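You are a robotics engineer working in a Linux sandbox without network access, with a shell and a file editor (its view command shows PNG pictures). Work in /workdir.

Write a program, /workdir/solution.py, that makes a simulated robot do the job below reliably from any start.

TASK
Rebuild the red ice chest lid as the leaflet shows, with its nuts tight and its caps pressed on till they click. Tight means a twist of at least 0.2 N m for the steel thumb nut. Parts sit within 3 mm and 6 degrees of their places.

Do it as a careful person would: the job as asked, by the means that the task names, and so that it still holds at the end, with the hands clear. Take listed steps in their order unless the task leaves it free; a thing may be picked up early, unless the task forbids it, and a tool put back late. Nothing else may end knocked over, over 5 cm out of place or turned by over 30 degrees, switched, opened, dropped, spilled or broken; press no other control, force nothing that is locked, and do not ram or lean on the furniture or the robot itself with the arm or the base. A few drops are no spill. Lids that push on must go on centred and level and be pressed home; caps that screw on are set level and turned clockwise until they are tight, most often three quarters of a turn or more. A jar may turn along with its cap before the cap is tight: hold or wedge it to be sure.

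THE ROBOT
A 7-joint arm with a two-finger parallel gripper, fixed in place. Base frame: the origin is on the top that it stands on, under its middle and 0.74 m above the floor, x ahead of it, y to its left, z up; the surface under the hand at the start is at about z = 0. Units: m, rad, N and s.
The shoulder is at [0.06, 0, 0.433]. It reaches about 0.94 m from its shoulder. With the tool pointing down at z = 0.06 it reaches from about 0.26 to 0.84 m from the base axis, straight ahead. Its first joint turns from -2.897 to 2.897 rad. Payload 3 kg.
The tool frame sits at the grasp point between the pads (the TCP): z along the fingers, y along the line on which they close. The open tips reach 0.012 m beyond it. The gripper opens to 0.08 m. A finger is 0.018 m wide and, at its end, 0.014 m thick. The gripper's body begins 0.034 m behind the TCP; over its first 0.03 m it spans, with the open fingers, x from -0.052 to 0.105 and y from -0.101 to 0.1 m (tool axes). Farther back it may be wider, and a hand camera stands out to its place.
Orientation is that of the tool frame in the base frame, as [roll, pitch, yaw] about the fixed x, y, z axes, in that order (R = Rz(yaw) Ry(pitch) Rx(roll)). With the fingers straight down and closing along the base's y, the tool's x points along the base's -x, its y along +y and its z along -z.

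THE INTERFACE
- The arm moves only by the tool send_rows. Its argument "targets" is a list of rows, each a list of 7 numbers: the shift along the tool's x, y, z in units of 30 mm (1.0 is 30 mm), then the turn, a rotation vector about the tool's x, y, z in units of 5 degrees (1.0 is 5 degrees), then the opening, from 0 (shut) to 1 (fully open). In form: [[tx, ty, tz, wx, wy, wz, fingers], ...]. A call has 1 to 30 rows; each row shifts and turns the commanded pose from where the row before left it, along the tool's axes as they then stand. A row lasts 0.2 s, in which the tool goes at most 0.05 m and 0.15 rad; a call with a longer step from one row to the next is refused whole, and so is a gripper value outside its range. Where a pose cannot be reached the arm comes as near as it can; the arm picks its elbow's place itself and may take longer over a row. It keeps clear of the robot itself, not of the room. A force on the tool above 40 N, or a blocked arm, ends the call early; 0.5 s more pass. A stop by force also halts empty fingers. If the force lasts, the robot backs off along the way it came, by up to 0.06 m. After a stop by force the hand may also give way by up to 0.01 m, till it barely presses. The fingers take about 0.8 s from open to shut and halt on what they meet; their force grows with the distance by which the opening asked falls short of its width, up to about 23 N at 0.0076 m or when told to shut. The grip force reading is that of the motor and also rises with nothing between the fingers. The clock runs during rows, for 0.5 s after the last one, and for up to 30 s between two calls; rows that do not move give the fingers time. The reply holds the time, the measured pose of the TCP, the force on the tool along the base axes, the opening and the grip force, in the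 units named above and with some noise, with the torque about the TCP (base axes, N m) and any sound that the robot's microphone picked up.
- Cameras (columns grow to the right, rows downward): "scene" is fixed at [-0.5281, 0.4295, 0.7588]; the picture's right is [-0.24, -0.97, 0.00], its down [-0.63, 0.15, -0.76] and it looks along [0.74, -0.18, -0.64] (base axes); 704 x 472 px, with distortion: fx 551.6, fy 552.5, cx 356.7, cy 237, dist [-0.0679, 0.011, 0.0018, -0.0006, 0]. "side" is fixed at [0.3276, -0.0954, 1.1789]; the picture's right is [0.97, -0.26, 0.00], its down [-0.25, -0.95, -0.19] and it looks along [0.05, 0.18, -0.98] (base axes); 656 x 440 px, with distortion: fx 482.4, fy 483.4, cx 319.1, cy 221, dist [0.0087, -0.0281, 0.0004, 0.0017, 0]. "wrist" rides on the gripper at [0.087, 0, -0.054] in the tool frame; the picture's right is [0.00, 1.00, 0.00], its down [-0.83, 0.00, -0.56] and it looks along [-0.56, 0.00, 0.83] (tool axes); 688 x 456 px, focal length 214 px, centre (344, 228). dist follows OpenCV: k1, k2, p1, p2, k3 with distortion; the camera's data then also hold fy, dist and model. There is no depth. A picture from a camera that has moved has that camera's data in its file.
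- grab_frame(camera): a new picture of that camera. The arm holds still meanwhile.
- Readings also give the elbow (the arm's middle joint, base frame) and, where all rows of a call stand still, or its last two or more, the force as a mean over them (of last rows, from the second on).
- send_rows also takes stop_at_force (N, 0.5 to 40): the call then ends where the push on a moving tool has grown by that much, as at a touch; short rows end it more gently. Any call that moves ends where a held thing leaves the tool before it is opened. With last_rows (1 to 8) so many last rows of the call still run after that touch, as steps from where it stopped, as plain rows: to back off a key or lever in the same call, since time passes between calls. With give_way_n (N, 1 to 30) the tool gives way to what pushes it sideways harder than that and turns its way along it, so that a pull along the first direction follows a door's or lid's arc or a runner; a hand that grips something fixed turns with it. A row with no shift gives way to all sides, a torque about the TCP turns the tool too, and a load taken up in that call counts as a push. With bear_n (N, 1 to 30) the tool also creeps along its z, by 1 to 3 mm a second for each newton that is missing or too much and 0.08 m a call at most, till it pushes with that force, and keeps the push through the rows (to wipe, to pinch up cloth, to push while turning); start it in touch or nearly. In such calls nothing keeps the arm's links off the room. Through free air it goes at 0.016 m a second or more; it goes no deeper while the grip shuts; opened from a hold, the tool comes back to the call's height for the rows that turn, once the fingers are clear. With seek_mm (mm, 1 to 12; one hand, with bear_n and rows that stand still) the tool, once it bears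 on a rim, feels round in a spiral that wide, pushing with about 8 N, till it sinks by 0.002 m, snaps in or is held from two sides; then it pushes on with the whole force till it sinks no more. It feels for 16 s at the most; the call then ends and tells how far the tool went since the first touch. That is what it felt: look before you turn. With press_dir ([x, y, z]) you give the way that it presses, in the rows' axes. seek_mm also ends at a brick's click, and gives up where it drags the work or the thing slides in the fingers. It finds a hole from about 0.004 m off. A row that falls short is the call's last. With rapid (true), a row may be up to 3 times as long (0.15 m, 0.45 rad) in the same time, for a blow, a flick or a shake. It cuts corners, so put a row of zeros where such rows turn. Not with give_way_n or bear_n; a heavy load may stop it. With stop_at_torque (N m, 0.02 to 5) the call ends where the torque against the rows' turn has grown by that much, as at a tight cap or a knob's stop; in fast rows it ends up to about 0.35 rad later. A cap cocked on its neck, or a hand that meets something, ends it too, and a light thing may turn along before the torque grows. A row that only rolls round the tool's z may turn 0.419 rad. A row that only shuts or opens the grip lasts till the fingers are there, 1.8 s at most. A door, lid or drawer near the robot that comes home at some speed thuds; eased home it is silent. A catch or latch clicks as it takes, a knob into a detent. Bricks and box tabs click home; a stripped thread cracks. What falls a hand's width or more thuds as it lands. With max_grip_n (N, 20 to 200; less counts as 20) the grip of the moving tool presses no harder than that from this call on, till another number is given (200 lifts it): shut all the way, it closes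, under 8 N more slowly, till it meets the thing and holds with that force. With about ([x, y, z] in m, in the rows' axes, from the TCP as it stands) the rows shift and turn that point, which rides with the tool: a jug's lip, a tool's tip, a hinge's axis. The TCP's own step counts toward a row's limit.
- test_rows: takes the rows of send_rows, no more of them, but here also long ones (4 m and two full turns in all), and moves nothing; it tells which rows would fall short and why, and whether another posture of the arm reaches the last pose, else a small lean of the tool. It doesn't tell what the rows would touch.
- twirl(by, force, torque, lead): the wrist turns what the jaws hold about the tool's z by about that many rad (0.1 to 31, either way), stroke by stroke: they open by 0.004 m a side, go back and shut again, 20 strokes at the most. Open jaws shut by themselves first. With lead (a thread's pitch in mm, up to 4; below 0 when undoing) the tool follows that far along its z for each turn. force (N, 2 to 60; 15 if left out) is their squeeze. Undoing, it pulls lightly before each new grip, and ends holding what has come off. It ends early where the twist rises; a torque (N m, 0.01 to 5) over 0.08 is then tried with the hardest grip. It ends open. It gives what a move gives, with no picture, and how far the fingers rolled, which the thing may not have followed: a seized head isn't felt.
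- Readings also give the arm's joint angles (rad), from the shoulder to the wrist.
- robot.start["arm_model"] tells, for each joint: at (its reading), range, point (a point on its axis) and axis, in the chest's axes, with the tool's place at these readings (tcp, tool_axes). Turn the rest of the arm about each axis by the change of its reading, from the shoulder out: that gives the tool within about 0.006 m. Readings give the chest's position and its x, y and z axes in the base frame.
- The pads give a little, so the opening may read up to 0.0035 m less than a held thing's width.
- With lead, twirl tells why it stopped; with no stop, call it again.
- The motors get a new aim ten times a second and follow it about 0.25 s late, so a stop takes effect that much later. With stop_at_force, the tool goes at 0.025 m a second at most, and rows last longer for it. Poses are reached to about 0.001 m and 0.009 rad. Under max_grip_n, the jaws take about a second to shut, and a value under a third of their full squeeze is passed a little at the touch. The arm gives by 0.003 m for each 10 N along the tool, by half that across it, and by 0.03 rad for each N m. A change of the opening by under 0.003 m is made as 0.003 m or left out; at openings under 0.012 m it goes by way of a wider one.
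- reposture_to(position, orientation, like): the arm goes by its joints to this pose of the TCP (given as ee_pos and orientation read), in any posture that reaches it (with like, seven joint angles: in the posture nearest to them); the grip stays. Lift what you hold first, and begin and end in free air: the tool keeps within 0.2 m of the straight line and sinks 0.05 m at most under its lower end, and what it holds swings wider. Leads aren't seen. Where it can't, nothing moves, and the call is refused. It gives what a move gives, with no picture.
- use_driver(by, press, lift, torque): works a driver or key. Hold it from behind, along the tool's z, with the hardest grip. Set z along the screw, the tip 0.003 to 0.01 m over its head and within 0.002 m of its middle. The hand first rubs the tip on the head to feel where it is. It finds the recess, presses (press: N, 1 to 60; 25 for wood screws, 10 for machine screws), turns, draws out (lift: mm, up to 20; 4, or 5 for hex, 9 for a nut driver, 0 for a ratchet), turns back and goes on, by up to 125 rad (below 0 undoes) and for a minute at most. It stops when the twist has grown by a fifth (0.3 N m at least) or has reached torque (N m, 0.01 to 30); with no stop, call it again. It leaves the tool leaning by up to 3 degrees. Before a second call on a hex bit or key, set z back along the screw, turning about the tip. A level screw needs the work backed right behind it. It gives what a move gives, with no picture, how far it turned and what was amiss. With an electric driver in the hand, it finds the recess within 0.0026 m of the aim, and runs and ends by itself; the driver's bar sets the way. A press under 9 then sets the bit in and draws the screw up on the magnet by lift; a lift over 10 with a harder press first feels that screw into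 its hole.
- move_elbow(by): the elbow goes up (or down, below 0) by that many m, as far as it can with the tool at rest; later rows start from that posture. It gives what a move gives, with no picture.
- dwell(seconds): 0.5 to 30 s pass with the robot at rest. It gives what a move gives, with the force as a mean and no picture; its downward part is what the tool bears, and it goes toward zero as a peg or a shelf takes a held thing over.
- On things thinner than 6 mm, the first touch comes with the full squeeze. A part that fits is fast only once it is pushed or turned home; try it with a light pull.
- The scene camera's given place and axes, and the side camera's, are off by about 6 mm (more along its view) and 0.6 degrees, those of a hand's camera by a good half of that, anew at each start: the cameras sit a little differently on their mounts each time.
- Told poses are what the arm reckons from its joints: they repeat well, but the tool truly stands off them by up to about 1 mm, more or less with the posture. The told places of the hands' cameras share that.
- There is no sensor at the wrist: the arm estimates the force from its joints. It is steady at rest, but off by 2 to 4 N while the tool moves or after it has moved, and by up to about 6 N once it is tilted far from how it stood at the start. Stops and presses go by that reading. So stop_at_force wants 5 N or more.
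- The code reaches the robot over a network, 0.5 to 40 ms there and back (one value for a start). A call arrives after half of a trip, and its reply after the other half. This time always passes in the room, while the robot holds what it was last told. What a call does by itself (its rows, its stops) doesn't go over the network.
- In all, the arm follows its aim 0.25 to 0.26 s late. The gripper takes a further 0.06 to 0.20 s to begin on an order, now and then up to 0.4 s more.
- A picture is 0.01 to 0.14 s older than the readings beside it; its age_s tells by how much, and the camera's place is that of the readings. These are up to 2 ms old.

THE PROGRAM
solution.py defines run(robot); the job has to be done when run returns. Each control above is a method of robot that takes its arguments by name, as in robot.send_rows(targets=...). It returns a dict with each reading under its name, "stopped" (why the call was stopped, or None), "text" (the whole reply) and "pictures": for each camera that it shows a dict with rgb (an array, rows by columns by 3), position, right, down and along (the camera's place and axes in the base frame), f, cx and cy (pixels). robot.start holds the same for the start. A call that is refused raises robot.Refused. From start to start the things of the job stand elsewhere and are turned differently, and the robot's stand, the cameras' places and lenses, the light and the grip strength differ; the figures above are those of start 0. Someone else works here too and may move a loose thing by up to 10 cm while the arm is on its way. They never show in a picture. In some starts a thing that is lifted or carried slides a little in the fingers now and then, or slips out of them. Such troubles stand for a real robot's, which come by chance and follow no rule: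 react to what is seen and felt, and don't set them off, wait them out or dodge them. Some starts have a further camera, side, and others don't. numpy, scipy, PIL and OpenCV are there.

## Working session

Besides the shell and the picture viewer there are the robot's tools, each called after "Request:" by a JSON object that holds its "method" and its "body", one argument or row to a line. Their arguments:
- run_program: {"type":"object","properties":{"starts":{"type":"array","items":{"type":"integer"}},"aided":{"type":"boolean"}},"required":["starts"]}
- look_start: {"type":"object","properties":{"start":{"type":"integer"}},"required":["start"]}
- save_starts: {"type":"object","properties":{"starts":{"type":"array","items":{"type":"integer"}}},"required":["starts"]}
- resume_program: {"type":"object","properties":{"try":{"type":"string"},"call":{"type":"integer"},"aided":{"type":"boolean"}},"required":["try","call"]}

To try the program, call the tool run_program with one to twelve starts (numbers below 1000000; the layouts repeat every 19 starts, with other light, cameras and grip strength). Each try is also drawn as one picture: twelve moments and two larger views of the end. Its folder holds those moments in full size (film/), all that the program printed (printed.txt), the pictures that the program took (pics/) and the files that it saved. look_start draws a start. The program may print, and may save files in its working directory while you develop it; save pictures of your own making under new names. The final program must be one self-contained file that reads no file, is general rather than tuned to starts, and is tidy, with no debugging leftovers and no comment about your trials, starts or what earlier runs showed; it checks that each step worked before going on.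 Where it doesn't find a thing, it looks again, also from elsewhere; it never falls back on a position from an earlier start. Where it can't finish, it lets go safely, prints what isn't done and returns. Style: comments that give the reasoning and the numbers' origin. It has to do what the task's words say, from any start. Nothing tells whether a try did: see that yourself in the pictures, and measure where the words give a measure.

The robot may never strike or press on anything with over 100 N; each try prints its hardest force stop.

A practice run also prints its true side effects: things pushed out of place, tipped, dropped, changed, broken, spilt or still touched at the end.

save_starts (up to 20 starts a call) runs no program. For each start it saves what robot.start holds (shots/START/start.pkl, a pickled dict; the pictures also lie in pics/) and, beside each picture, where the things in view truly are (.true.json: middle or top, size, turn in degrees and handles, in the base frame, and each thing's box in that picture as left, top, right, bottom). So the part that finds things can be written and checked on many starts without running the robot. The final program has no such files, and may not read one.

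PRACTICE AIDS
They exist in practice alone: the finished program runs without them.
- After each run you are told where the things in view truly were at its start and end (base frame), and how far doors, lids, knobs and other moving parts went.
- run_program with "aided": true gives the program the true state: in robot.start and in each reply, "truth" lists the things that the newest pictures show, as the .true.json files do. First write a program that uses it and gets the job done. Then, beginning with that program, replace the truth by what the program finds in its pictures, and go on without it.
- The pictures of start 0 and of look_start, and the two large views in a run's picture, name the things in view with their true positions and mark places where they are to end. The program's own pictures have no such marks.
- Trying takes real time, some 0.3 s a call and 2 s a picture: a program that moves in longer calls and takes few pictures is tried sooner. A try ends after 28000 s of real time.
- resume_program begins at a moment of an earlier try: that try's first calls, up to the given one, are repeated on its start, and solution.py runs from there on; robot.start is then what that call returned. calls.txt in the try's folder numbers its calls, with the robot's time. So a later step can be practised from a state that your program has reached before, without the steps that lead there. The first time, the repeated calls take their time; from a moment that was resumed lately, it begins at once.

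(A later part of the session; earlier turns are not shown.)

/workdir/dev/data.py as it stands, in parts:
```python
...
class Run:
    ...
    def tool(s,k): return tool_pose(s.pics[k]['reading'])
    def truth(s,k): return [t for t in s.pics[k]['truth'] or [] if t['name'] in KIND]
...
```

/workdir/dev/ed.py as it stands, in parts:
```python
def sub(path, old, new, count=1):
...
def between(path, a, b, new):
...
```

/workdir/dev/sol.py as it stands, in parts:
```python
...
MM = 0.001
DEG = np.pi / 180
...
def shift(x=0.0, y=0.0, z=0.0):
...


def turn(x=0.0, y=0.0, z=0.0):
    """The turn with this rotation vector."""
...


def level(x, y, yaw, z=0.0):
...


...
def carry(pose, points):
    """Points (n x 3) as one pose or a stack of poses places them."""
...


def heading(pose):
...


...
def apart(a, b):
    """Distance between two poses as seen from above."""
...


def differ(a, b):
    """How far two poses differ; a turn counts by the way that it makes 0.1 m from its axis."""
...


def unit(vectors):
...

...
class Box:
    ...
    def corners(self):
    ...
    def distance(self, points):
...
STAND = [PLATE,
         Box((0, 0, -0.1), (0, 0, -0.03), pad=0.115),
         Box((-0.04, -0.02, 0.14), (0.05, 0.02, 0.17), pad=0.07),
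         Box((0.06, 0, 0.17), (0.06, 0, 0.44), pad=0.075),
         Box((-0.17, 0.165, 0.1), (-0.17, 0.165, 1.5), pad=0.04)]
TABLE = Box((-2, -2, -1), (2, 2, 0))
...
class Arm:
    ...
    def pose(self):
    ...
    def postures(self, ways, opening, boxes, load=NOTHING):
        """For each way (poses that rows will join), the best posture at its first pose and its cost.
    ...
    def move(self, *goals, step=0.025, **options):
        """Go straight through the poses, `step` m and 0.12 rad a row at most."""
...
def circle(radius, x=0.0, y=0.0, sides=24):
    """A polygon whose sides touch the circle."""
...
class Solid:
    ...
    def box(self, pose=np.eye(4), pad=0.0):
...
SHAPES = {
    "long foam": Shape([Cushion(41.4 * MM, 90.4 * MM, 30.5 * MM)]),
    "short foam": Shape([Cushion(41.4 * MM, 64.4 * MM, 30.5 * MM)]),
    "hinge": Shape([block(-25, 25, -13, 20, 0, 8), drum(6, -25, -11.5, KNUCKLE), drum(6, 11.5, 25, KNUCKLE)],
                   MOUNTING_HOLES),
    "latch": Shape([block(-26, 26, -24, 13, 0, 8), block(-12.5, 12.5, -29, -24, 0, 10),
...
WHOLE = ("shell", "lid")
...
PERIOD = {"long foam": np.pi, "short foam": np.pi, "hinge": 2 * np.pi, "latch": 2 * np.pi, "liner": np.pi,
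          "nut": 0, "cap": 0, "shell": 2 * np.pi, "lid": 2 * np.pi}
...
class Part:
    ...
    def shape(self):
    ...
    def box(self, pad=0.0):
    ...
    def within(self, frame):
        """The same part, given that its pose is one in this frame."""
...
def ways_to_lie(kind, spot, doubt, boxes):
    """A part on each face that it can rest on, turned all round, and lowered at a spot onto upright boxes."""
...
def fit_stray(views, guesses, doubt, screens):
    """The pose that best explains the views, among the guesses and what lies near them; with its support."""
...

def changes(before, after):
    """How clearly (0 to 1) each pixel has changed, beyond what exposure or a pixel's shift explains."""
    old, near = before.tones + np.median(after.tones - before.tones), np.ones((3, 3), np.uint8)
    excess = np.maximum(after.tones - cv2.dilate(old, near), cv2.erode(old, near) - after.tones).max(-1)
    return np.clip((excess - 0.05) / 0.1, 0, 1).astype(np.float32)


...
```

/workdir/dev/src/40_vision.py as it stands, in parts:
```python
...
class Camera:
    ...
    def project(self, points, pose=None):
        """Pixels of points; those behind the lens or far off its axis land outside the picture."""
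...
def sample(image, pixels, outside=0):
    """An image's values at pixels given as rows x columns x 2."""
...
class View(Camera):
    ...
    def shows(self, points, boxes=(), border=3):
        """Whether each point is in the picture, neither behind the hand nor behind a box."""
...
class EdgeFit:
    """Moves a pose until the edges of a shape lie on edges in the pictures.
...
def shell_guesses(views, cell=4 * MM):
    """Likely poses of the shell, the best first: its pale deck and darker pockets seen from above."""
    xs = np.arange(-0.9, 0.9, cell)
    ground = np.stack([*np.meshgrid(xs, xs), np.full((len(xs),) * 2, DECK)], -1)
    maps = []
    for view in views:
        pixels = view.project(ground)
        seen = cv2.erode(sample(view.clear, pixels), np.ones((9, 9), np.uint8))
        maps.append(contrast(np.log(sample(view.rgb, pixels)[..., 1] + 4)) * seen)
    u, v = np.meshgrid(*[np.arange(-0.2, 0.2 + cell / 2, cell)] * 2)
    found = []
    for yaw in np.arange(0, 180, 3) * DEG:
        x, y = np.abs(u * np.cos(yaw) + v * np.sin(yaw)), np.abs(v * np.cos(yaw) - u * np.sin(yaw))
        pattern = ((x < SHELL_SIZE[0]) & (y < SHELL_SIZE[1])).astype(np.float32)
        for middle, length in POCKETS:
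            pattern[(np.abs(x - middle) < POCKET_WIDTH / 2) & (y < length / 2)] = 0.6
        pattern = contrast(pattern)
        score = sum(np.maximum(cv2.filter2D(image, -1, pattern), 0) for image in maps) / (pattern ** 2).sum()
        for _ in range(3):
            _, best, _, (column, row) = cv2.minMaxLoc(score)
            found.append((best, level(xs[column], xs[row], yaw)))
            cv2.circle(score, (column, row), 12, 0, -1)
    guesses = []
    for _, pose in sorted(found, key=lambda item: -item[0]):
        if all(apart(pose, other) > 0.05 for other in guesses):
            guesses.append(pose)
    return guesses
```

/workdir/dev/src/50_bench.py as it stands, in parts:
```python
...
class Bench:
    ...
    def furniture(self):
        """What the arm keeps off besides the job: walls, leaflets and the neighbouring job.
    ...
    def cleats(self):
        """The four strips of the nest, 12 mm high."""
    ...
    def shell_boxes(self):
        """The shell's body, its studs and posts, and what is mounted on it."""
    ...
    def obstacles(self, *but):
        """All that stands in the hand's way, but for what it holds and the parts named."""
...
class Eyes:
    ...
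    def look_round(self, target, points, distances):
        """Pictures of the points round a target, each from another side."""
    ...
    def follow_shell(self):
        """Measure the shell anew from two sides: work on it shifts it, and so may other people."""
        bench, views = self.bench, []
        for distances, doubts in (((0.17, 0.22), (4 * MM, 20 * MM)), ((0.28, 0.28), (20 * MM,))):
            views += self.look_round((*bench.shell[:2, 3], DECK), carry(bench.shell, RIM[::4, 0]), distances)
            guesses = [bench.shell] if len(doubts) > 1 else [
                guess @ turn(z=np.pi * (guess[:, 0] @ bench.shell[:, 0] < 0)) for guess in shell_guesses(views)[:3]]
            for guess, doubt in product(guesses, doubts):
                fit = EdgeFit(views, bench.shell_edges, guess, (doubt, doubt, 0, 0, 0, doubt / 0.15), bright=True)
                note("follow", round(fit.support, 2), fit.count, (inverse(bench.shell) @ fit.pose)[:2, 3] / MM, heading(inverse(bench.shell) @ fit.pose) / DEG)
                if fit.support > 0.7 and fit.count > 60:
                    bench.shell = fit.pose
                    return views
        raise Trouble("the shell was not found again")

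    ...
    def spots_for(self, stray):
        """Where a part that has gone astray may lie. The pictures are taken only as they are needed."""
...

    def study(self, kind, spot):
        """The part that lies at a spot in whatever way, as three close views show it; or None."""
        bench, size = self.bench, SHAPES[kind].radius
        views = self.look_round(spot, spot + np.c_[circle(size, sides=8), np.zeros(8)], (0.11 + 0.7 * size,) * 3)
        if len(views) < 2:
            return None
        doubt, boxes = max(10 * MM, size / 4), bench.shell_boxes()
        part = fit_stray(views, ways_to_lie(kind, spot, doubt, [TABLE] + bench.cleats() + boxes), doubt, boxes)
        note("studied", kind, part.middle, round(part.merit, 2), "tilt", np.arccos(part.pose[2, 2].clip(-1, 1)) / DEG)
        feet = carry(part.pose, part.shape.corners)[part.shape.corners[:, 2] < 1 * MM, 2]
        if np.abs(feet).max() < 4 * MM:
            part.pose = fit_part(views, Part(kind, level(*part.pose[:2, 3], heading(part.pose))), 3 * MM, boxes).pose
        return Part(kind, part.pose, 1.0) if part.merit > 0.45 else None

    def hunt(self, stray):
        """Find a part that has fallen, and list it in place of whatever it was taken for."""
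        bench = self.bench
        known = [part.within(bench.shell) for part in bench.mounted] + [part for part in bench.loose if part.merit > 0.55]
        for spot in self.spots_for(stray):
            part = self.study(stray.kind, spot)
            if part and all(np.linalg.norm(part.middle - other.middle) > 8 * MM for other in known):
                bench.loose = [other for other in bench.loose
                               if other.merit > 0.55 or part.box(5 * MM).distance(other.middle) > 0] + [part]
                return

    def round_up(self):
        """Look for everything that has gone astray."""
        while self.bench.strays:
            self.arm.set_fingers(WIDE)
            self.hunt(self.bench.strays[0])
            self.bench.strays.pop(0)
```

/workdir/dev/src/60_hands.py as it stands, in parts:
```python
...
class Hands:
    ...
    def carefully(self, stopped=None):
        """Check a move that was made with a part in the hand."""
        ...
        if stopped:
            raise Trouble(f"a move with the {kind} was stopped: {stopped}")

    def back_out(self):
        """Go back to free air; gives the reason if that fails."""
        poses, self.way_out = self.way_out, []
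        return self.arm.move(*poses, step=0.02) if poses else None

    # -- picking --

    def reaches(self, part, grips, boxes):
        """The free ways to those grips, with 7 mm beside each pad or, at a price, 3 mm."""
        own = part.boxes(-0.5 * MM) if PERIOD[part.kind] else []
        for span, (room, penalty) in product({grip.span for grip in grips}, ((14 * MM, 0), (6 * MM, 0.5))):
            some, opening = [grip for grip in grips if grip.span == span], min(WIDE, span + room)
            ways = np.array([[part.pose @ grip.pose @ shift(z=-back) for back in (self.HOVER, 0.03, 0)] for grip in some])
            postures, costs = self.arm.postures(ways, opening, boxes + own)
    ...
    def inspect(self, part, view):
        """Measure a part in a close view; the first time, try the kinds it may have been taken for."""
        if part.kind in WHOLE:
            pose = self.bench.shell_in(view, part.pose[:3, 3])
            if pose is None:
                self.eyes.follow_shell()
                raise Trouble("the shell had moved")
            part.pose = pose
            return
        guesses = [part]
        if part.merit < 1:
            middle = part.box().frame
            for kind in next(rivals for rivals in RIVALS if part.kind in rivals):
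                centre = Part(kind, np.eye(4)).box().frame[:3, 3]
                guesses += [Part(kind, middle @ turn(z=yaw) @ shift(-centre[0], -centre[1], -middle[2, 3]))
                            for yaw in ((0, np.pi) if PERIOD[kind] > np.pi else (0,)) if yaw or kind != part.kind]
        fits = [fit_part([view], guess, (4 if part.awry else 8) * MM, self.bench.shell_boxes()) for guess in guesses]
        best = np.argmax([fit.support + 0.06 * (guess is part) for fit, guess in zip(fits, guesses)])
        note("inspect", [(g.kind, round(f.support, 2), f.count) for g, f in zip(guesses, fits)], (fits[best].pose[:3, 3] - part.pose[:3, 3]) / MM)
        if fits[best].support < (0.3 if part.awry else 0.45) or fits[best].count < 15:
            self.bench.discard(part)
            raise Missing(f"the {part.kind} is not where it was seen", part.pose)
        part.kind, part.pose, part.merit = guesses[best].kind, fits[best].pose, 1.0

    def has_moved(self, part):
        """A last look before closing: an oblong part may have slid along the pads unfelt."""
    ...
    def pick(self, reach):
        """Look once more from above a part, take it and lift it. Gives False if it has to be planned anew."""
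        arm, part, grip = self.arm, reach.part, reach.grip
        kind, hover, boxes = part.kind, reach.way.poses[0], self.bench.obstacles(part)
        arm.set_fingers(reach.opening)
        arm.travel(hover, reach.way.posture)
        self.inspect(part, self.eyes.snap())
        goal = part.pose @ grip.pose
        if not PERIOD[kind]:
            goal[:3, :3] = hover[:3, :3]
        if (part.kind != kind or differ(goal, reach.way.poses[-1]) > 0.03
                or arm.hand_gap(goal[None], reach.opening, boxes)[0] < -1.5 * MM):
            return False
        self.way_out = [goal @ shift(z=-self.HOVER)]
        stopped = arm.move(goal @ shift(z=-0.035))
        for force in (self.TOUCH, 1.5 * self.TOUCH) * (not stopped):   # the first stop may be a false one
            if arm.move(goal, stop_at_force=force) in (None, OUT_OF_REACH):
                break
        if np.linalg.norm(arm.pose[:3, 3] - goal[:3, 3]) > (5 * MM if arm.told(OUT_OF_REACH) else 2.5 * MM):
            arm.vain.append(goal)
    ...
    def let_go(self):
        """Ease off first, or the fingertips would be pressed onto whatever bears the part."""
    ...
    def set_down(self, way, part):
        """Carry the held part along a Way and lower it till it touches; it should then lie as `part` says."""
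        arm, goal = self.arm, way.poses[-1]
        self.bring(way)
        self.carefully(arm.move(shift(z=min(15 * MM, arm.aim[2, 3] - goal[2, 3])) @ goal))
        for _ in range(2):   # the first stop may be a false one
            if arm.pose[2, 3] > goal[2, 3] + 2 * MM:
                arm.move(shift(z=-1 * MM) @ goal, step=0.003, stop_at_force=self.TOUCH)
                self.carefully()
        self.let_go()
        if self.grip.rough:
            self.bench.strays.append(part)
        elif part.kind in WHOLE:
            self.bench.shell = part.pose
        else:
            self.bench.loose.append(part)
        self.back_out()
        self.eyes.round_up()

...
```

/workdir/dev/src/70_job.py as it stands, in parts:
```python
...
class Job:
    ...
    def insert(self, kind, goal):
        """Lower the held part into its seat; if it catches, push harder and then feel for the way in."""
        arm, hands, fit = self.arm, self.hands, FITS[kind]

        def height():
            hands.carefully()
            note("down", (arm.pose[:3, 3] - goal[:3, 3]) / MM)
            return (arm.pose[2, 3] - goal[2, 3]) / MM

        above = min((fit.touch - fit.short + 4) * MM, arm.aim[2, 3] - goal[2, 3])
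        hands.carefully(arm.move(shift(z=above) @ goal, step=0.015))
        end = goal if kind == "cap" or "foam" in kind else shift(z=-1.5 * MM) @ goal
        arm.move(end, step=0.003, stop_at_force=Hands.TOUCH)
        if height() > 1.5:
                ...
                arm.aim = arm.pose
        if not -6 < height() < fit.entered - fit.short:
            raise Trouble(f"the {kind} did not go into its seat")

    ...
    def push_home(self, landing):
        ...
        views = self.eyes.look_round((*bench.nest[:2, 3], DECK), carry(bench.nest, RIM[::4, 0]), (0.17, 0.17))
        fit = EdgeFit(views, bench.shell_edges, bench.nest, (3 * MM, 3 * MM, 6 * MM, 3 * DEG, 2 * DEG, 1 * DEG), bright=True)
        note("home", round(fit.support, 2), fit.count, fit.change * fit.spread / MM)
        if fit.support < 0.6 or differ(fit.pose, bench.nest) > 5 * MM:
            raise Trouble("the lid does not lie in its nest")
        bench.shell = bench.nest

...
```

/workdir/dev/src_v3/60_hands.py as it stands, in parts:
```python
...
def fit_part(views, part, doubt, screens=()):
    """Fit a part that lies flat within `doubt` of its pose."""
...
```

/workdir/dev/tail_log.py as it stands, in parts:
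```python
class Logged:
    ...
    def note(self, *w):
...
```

View /tmp/a.png

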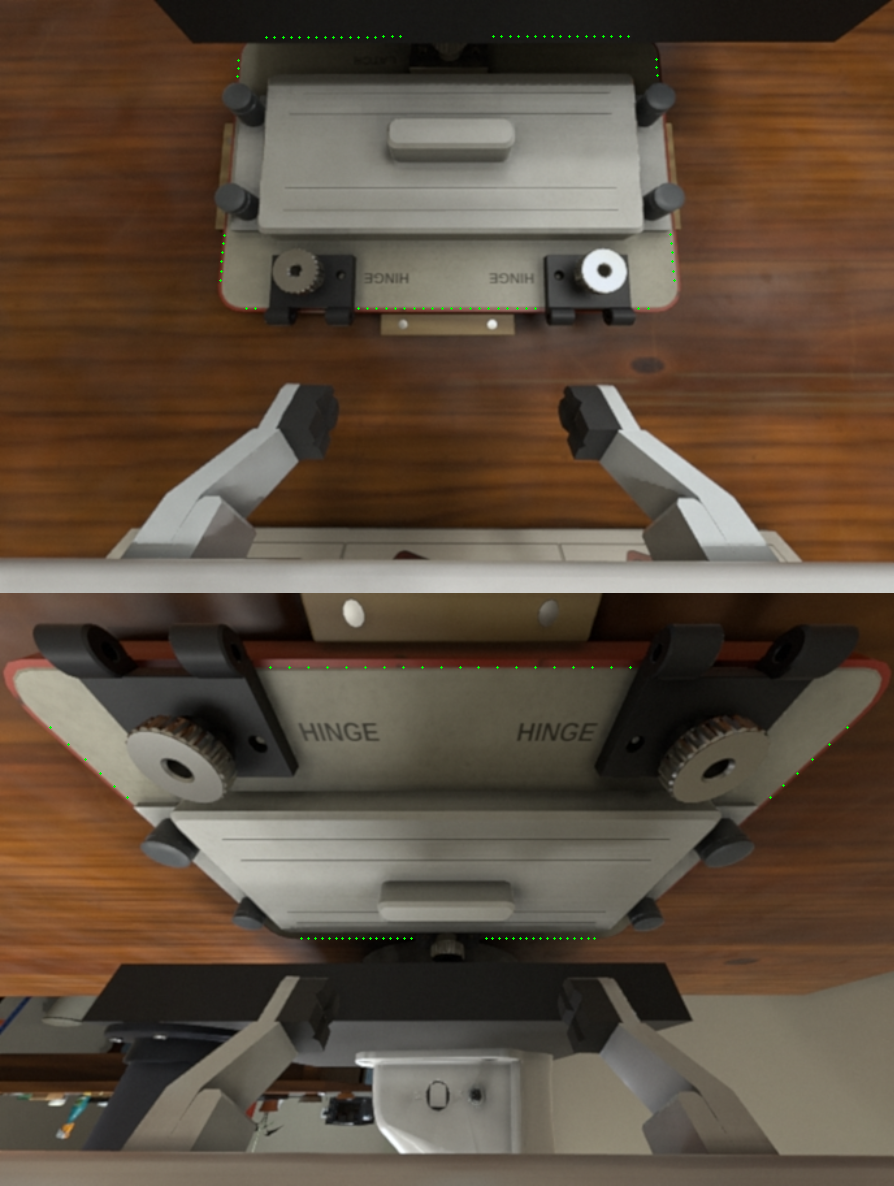

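```bash
cd /workdir/dev; python3 - <<'EOF'
from ed import *
# caps: which end is the mouth
sub('40_vision.py','''def changes(before, after):''','''def by_its_bore(views, part):
    """The pose of a part; a cap is turned end for end if its bore shows on the wrong one.

    The bore has a fifth of the brightness of the rim round it, and the domed top is even.
    """
    flipped, vote = part.pose @ shift(z=part.shape.height) @ turn(x=np.pi), 0.0
    face = np.vstack([(0, 0, 0), np.c_[circle(6 * MM, sides=8), np.zeros(8)]])
    for view, (end, sign) in product(views, ((part.pose, 1), (flipped, -1))):
        facing, points = end[:3, 2] @ unit(end[:3, 3] - view.eye), carry(end, face)
        if part.kind == "cap" and facing > 0.3 and view.shows(points, STAND).all():
            grey = sample(view.rgb, view.project(points)[None])[0].mean(1) + 1
            vote += sign * facing * (0.6 - min(1, grey[0] / np.median(grey[1:])))
    return flipped if vote < 0 else part.pose


def changes(before, after):''')
sub('40_vision.py','''    return guesses



def part_edges''','''    return guesses


def part_edges''')
between('50_bench.py','''    def study(self, kind, spot):''','''    def round_up(self):''','''    def study(self, kind, spot):
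        """The part that best explains three close views of a spot, however it lies; its merit tells how well."""
        bench, size = self.bench, SHAPES[kind].radius
        views = self.look_round(spot, spot + np.c_[circle(size, sides=8), np.zeros(8)], (0.11 + 0.7 * size,) * 3)
        if len(views) < 2:
            return Part(kind, shift(*spot))
        doubt, boxes = max(10 * MM, size / 4), bench.shell_boxes()
        part = fit_stray(views, ways_to_lie(kind, spot, doubt, [TABLE] + bench.cleats() + boxes), doubt, boxes)
        part.pose = by_its_bore(views, part)
        note("studied", kind, part.middle / MM, round(part.merit, 2), "tilt", np.arccos(part.pose[2, 2].clip(-1, 1)) / DEG)
        feet = carry(part.pose, part.shape.corners)[part.shape.corners[:, 2] < 1 * MM, 2]
        if np.abs(feet).max() < 4 * MM:
            part.pose = fit_part(views, Part(kind, level(*part.pose[:2, 3], heading(part.pose))), 3 * MM, boxes).pose
        return part

    def hunt(self, stray):
        """Find a part that has fallen, and list it in place of whatever it was taken for.

        True poses have merits of 0.5 to 0.8, false ones up to 0.46. A doubtful find has to outdo two more spots.
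        """
        bench, finds = self.bench, []
        known = [part.within(bench.shell) for part in bench.mounted] + [part for part in bench.loose if part.merit > 0.55]
        for spot in self.spots_for(stray):
            part = self.study(stray.kind, spot)
            part.merit *= all(np.linalg.norm(part.middle - other.middle) > 8 * MM for other in known)
            if finds or part.merit > 0.42:
                finds.append(part)
            if part.merit > 0.52 or len(finds) > 2:
                break
        if finds:
            part = Part(stray.kind, max(finds, key=lambda part: part.merit).pose, 1.0)
            bench.loose = [other for other in bench.loose
                           if other.merit > 0.55 or part.box(5 * MM).distance(other.middle) > 0] + [part]

''')
sub('50_bench.py','''                if fit.support > 0.7 and fit.count > 60:
                    bench.shell = fit.pose''','''                # The long sides alone give 0.6; but between its cleats the shell cannot have slid along them.
                if fit.support > (0.55 if differ(fit.pose, bench.nest) < 3 * MM else 0.7) and fit.count > 60:
                    bench.shell = fit.pose''')
sub('60_hands.py','''        part.kind, part.pose, part.merit = guesses[best].kind, fits[best].pose, 1.0
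''','''        part.kind, part.pose, part.merit = guesses[best].kind, fits[best].pose, 1.0
        part.pose = by_its_bore([view], part)
''')
sub('60_hands.py','''        kind, hover, boxes = part.kind, reach.way.poses[0], self.bench.obstacles(part)
''','''        kind, upward, hover, boxes = part.kind, part.pose[:3, 2], reach.way.poses[0], self.bench.obstacles(part)
''')
sub('60_hands.py','''        if (part.kind != kind or differ(goal, reach.way.poses[-1]) > 0.03
''','''        if (part.kind != kind or part.pose[:3, 2] @ upward < 0 or differ(goal, reach.way.poses[-1]) > 0.03
''')
between('60_hands.py','''    def back_out(self):''','''    # -- picking --''','''    def back_out(self):
        """Go back to free air, from as far as the tool has got on its way in; gives the reason if that fails."""
        poses, self.way_out, here = self.way_out, [], self.arm.aim
        legs = [k for k, (a, b) in enumerate(zip(poses, poses[1:]), 1)
                if differ(a, here) + differ(here, b) < differ(a, b) + 2 * MM]
        return self.arm.move(*poses[max(legs, default=0):], step=0.02) if poses else None

''')
sub('60_hands.py','''        for _ in range(2):   # the first stop may be a false one
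            if arm.pose[2, 3] > goal[2, 3] + 2 * MM:
                arm.move(shift(z=-1 * MM) @ goal, step=0.003, stop_at_force=self.TOUCH)
                self.carefully()
        self.let_go()
''','''        # The first stop may be a false one. The heavy shell sags in the grip, and so touches early.
        for _ in range(2):
            if arm.pose[2, 3] > goal[2, 3] + (8 if part.kind in WHOLE and arm.reading["stopped"] else 2) * MM:
                arm.move(shift(z=-1 * MM) @ goal, step=0.003, stop_at_force=self.TOUCH)
                self.carefully()
        self.let_go()
        # A level leg would take the part along: leave straight upward wherever the stand allows.
        upward = [shift(z=z) @ arm.aim for z in np.linspace(self.LIFT, 0.01, 5)]
        if np.isfinite(arm.postures([upward], arm.opening, self.bench.furniture())[1][0]):
            self.way_out = upward[:1]
''')
sub('70_job.py','''        if not -6 < height() < fit.entered - fit.short:
''','''        # A round part that has gone 7 mm aside has slid down beside its stud or post.
        if not -6 < height() < fit.entered - fit.short or (not PERIOD[kind] and apart(arm.pose, goal) > 7 * MM):
''')
sub('70_job.py','''        fit = EdgeFit(views, bench.shell_edges, bench.nest, (3 * MM, 3 * MM, 6 * MM, 3 * DEG, 2 * DEG, 1 * DEG), bright=True)
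''','''        fit = EdgeFit(views, bench.shell_edges, bench.nest, (2.5 * MM, 2.5 * MM, 0, 0, 0, 1 * DEG), bright=True)
''')
sub('70_job.py','''        if fit.support < 0.6 or differ(fit.pose, bench.nest) > 5 * MM:
''','''        if fit.support < 0.48 or differ(fit.pose, bench.nest) > 4 * MM:   # a lid left on a cleat gets 0.36 at most
''')
EOF
bash build.sh dev/tail_log.py dev/tail_run.py
cat > /tmp/c.py <<'EOF'
import sys; sys.path.insert(0,'/workdir/dev')
from crops import *
R=Run('023_start2')
for ks in ((121,),(125,126,127),(139,),(136,137,138),(157,),(132,)):
    c=[t for t in R.truth(ks[0]) if 'cap' in t['name']]
    c=min(c,key=lambda t:np.linalg.norm(t['centre'][:2]-R.tool(ks[0])[:2,3]))
    p=Part('cap',shift(*c['centre'][:2])); vs=[R.view(k) for k in ks]
    p.pose=fit_part(vs,p,4*MM).pose
    print(ks,c['tilt'],by_its_bore(vs,p)[2,2])
EOF
python3 /tmp/c.py; cat t_dry.py
```

```text
"""Planner-level dry run: a kinematic robot and perfect sight."""
from t_lay import *
from t_pick import LEAF, desc
import sol, traceback, types
T0=time.process_time()
def log(*w): print(f"[{time.process_time()-T0:4.0f}s]",*w,flush=True)
class Fake:
    class Refused(Exception): pass
    def __init__(s,n):
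        s.start=pickle.load(open(f'/workdir/shots/{n}/start.pkl','rb')); s.k=Kinematics(s.start); s.q=np.array(s.start['joint angles']); s.aim=tool_pose(s.start); s.op=0.08; s.calls=0
    def reply(s,stopped=None,text=''):
        s.calls+=1
        return {'ee_pos':s.aim[:3,3].tolist(),'orientation':Rotation.from_matrix(s.aim[:3,:3]).as_euler('xyz').tolist(),'joint angles':s.q.tolist(),'opening':s.op,'stopped':stopped,'text':text}
    def send_rows(s,targets,**k):
        for r in targets:
            g=s.aim@shift(*np.array(r[:3])*0.03)@turn(*np.array(r[3:6])*5*DEG)
            q,ok=s.k.solve(g[None],s.q[None],20,0.0)
            if not ok[0]:
                log('   row out of reach',g[:3,3]); return s.reply(None,'out of reach')
            s.q,s.aim=q[0],g
            s.op=r[6]*0.08 if r[6]>0 else s.width
        return s.reply()
    width=0.0
    def reposture_to(s,position,orientation,like):
        s.aim=tool_pose(dict(ee_pos=position,orientation=orientation)); s.q=np.array(like); return s.reply()
    def test_rows(s,targets): return {'text':'every row is in reach'}
def dry(n,seed=None):
    r=Fake(n); job=Job(r); b,e,h,a=job.bench,job.eyes,job.hands,job.arm; pose=LAY[n]
    def loc(p): return f"({', '.join(f'{v:.3f}' for v in (inverse(b.frame)@p)[:2,3])}, {heading(inverse(b.frame)@p)/DEG:.0f})"
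    def find_shell():
        b.frame=b.nest=b.shell=level(pose[0],pose[1],pose[2]*DEG); b.bounds=[0.62,-0.375,0.43]
        x,y,an=LEAF.get(n,(0,0.332,0)); b.leaflet=b.frame@level(x,y,an*DEG)@shift(y=-0.0965)
        b.loose=[Part(KIND[t['name']],true_pose(t),1) for t in things(n) if t['name'] in KIND]
        for kind,need in NEEDED.items():
            have=sum(p.kind==kind for p in b.loose)
            if have<need: log('   not in the start pictures:',kind,need-have)
        X,Y=np.meshgrid(b.LINE,b.LINE); b.wood=(X<0.62)&(X>-0.8)&(Y>-0.375)&(Y<0.43)
        for p in b.loose+[Part('shell',b.shell)]:
            P=carry(b.frame,np.stack([X,Y,0*X+0.002],-1)); b.wood&=p.box(0.005).distance(P)>0
        return []
    e.find_shell=find_shell; e.survey=lambda v:None; e.snap=lambda:types.SimpleNamespace(tool=a.aim,posture=a.joints)
    def follow():
        v=e.look_round((*b.shell[:2,3],DECK),carry(b.shell,RIM[::4,0]),(0.17,0.22))
        if len(v)<2: log('   follow_shell views',len(v))
        return v
    e.follow_shell=follow; e.search=lambda *k:None; e.hunt=lambda s:s.merit==1 and b.loose.append(s)
    b.shell_in=lambda v,n:b.shell; h.has_moved=lambda p:False; job.is_seated=lambda *k:True; job.shell_turned=lambda s:True
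    h.inspect=lambda p,v:None
    pick,shut,set_down,drag,mount=h.pick,h.shut,h.set_down,h.drag,job.mount
    def pick2(reach):
        r.width=reach.grip.width
        if reach.way.cost>3 or h.depth: log('  '*h.depth,'  pick',desc(reach),loc(reach.part.pose))
        return pick(reach)
    def set_down2(way,part): log('  '*h.depth,'  set down',part.kind,loc(part.pose)); set_down(way,part)
    def drag2(part):
        way=h.plan_drag(part) if PERIOD[part.kind] and part.kind not in WHOLE else None
        log('   drag',part.kind,loc(part.pose),way and (inverse(b.frame)[:3,:3]@(way.poses[3]-way.poses[1])[:3,3]).round(3),way and way.poses[1][2,3].round(3))
        if way: part.pose=shift(*(way.poses[3]-way.poses[1])[:3,3]*(0.22 if 'foam' in part.kind and way.poses[1][2,3]>0.035 else 0.9))@part.pose
        return bool(way)
    def mount2(seat):
        if not job.candidates(seat.kind): b.mounted.append(seat); return
        mount(seat)
    def press(part,snaps=-1): a.set_fingers(h.grip.width+0.008); return 0
    def screw(goal,left): h.hold(None)
    def push(landing): log('   push',(inverse(b.nest)@landing)[:3,3]*1e3); b.shell=b.nest
    h.pick,h.set_down,h.drag,job.mount,job.press,job.screw_down,job.push_home=pick2,set_down2,drag2,mount2,press,screw,push
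    sol.say=lambda *w:log('  !!',*w)
    sol.note=lambda *w: log('   #',*w) if w[0]=='site' or isinstance(w[0],Trouble) else None
    log('layout',n)
    try: job.rebuild(); log('DONE',n,r.calls)
    except Trouble as t: log('FAILED',n,t,job.undone())
    except Exception: traceback.print_exc()
    return job
if __name__=='__main__':
    for n in map(int,sys.argv[1:]): dry(n)Traceback (most recent call last):
  File "<stdin>", line 3, in <module>
  File "/workdir/dev/ed.py", line 4, in sub
    assert s.count(old)>=1, (path, old)
           ^^^^^^^^^^^^^^^
AssertionError: ('/workdir/dev/src/40_vision.py', 'def changes(before, after):')
Traceback (most recent call last):
  File "/tmp/c.py", line 9, in <module>
    print(ks,c['tilt'],by_its_bore(vs,p)[2,2])
                       ^^^^^^^^^^^
NameError: name 'by_its_bore' is not defined
```

```bash
cd /workdir/dev; sed -i '1{/^$/d}' src/45_finding.py; python3 - <<'EOF'
from ed import *
sub('45_finding.py','''def changes(before, after):''','''def by_its_bore(views, part):
    """The pose of a part; a cap is turned end for end if its bore shows on the wrong one.

    The bore has a fifth of the brightness of the rim round it, and the domed top is even.
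    """
    flipped, vote = part.pose @ shift(z=part.shape.height) @ turn(x=np.pi), 0.0
    face = np.vstack([(0, 0, 0), np.c_[circle(6 * MM, sides=8), np.zeros(8)]])
    for view, (end, sign) in product(views, ((part.pose, 1), (flipped, -1))):
        facing, points = end[:3, 2] @ unit(end[:3, 3] - view.eye), carry(end, face)
        if part.kind == "cap" and facing > 0.3 and view.shows(points, STAND).all():
            grey = sample(view.rgb, view.project(points)[None])[0].mean(1) + 1
            vote += sign * facing * (0.6 - min(1, grey[0] / np.median(grey[1:])))
    return flipped if vote < 0 else part.pose


def changes(before, after):''')
between('50_bench.py','''    def study(self, kind, spot):''','''    def round_up(self):''','''    def study(self, kind, spot):
        """The part that best explains three close views of a spot, however it lies; its merit tells how well."""
        bench, size = self.bench, SHAPES[kind].radius
        views = self.look_round(spot, spot + np.c_[circle(size, sides=8), np.zeros(8)], (0.11 + 0.7 * size,) * 3)
        if len(views) < 2:
            return Part(kind, shift(*spot))
        doubt, boxes = max(10 * MM, size / 4), bench.shell_boxes()
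        part = fit_stray(views, ways_to_lie(kind, spot, doubt, [TABLE] + bench.cleats() + boxes), doubt, boxes)
        part.pose = by_its_bore(views, part)
        note("studied", kind, part.middle / MM, round(part.merit, 2), "tilt", np.arccos(part.pose[2, 2].clip(-1, 1)) / DEG)
        feet = carry(part.pose, part.shape.corners)[part.shape.corners[:, 2] < 1 * MM, 2]
        if np.abs(feet).max() < 4 * MM:
            part.pose = fit_part(views, Part(kind, level(*part.pose[:2, 3], heading(part.pose))), 3 * MM, boxes).pose
        return part

    def hunt(self, stray):
        """Find a part that has fallen, and list it in place of whatever it was taken for.

        True poses have merits of 0.5 to 0.8, false ones up to 0.46. A doubtful find has to outdo two more spots.
        """
        bench, finds = self.bench, []
        known = [part.within(bench.shell) for part in bench.mounted] + [part for part in bench.loose if part.merit > 0.55]
        for spot in self.spots_for(stray):
            part = self.study(stray.kind, spot)
            part.merit *= all(np.linalg.norm(part.middle - other.middle) > 8 * MM for other in known)
            if finds or part.merit > 0.42:
                finds.append(part)
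            if part.merit > 0.52 or len(finds) > 2:
                break
        if finds:
            part = Part(stray.kind, max(finds, key=lambda part: part.merit).pose, 1.0)
            bench.loose = [other for other in bench.loose
                           if other.merit > 0.55 or part.box(5 * MM).distance(other.middle) > 0] + [part]

''')
sub('50_bench.py','''                if fit.support > 0.7 and fit.count > 60:
                    bench.shell = fit.pose''','''                # The long sides alone give 0.6; but between its cleats the shell cannot have slid along them.
                if fit.support > (0.55 if differ(fit.pose, bench.nest) < 3 * MM else 0.7) and fit.count > 60:
                    bench.shell = fit.pose''')
sub('60_hands.py','''        part.kind, part.pose, part.merit = guesses[best].kind, fits[best].pose, 1.0
''','''        part.kind, part.pose, part.merit = guesses[best].kind, fits[best].pose, 1.0
        part.pose = by_its_bore([view], part)
''')
sub('60_hands.py','''        kind, hover, boxes = part.kind, reach.way.poses[0], self.bench.obstacles(part)
''','''        kind, upward, hover, boxes = part.kind, part.pose[:3, 2], reach.way.poses[0], self.bench.obstacles(part)
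''')
sub('60_hands.py','''        if (part.kind != kind or differ(goal, reach.way.poses[-1]) > 0.03
''','''        if (part.kind != kind or part.pose[:3, 2] @ upward < 0 or differ(goal, reach.way.poses[-1]) > 0.03
''')
between('60_hands.py','''    def back_out(self):''','''    # -- picking --''','''    def back_out(self):
        """Go back to free air, from as far as the tool has got on its way in; gives the reason if that fails."""
        poses, self.way_out, here = self.way_out, [], self.arm.aim
        legs = [k for k, (a, b) in enumerate(zip(poses, poses[1:]), 1)
                if differ(a, here) + differ(here, b) < differ(a, b) + 2 * MM]
        return self.arm.move(*poses[max(legs, default=0):], step=0.02) if poses else None

''')
sub('60_hands.py','''        for _ in range(2):   # the first stop may be a false one
            if arm.pose[2, 3] > goal[2, 3] + 2 * MM:
                arm.move(shift(z=-1 * MM) @ goal, step=0.003, stop_at_force=self.TOUCH)
                self.carefully()
        self.let_go()
''','''        # The first stop may be a false one. The heavy shell sags in the grip, and so touches early.
        for _ in range(2):
            if arm.pose[2, 3] > goal[2, 3] + (8 if part.kind in WHOLE and arm.reading["stopped"] else 2) * MM:
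                arm.move(shift(z=-1 * MM) @ goal, step=0.003, stop_at_force=self.TOUCH)
                self.carefully()
        self.let_go()
        # A level leg would take the part along: leave straight upward wherever the stand allows.
        upward = [shift(z=z) @ arm.aim for z in np.linspace(self.LIFT, 0.01, 5)]
        if np.isfinite(arm.postures([upward], arm.opening, self.bench.furniture())[1][0]):
            self.way_out = upward[:1]
''')
sub('70_job.py','''        if not -6 < height() < fit.entered - fit.short:
''','''        # A round part that has gone 7 mm aside has slid down beside its stud or post.
        if not -6 < height() < fit.entered - fit.short or (not PERIOD[kind] and apart(arm.pose, goal) > 7 * MM):
''')
sub('70_job.py','''        fit = EdgeFit(views, bench.shell_edges, bench.nest, (3 * MM, 3 * MM, 6 * MM, 3 * DEG, 2 * DEG, 1 * DEG), bright=True)
''','''        fit = EdgeFit(views, bench.shell_edges, bench.nest, (2.5 * MM, 2.5 * MM, 0, 0, 0, 1 * DEG), bright=True)
''')
sub('70_job.py','''        if fit.support < 0.6 or differ(fit.pose, bench.nest) > 5 * MM:
''','''        if fit.support < 0.48 or differ(fit.pose, bench.nest) > 4 * MM:   # a lid left on a cleat gets 0.36 at most
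''')
EOF
bash build.sh dev/tail_log.py dev/tail_run.py
python3 /tmp/c.py; export OMP_NUM_THREADS=1; (timeout 300 python3 t_dry.py 3 7 > /tmp/d1.txt 2>&1 &  timeout 300 python3 t_dry.py 5 6 >/tmp/d2.txt 2>&1; wait); grep -h "DONE\|FAILED\|!!\|Error" /tmp/d1.txt /tmp/d2.txt
```

```text
(121,) 0 1.0
(125, 126, 127) 0 1.0
(139,) 180 -1.0
(136, 137, 138) 180 -1.0
(157,) 180 -1.0
(132,) 0 1.0
[  70s] DONE 3 388
[ 136s] DONE 7 365
[  81s] DONE 5 374
[ 141s] DONE 6 361
```

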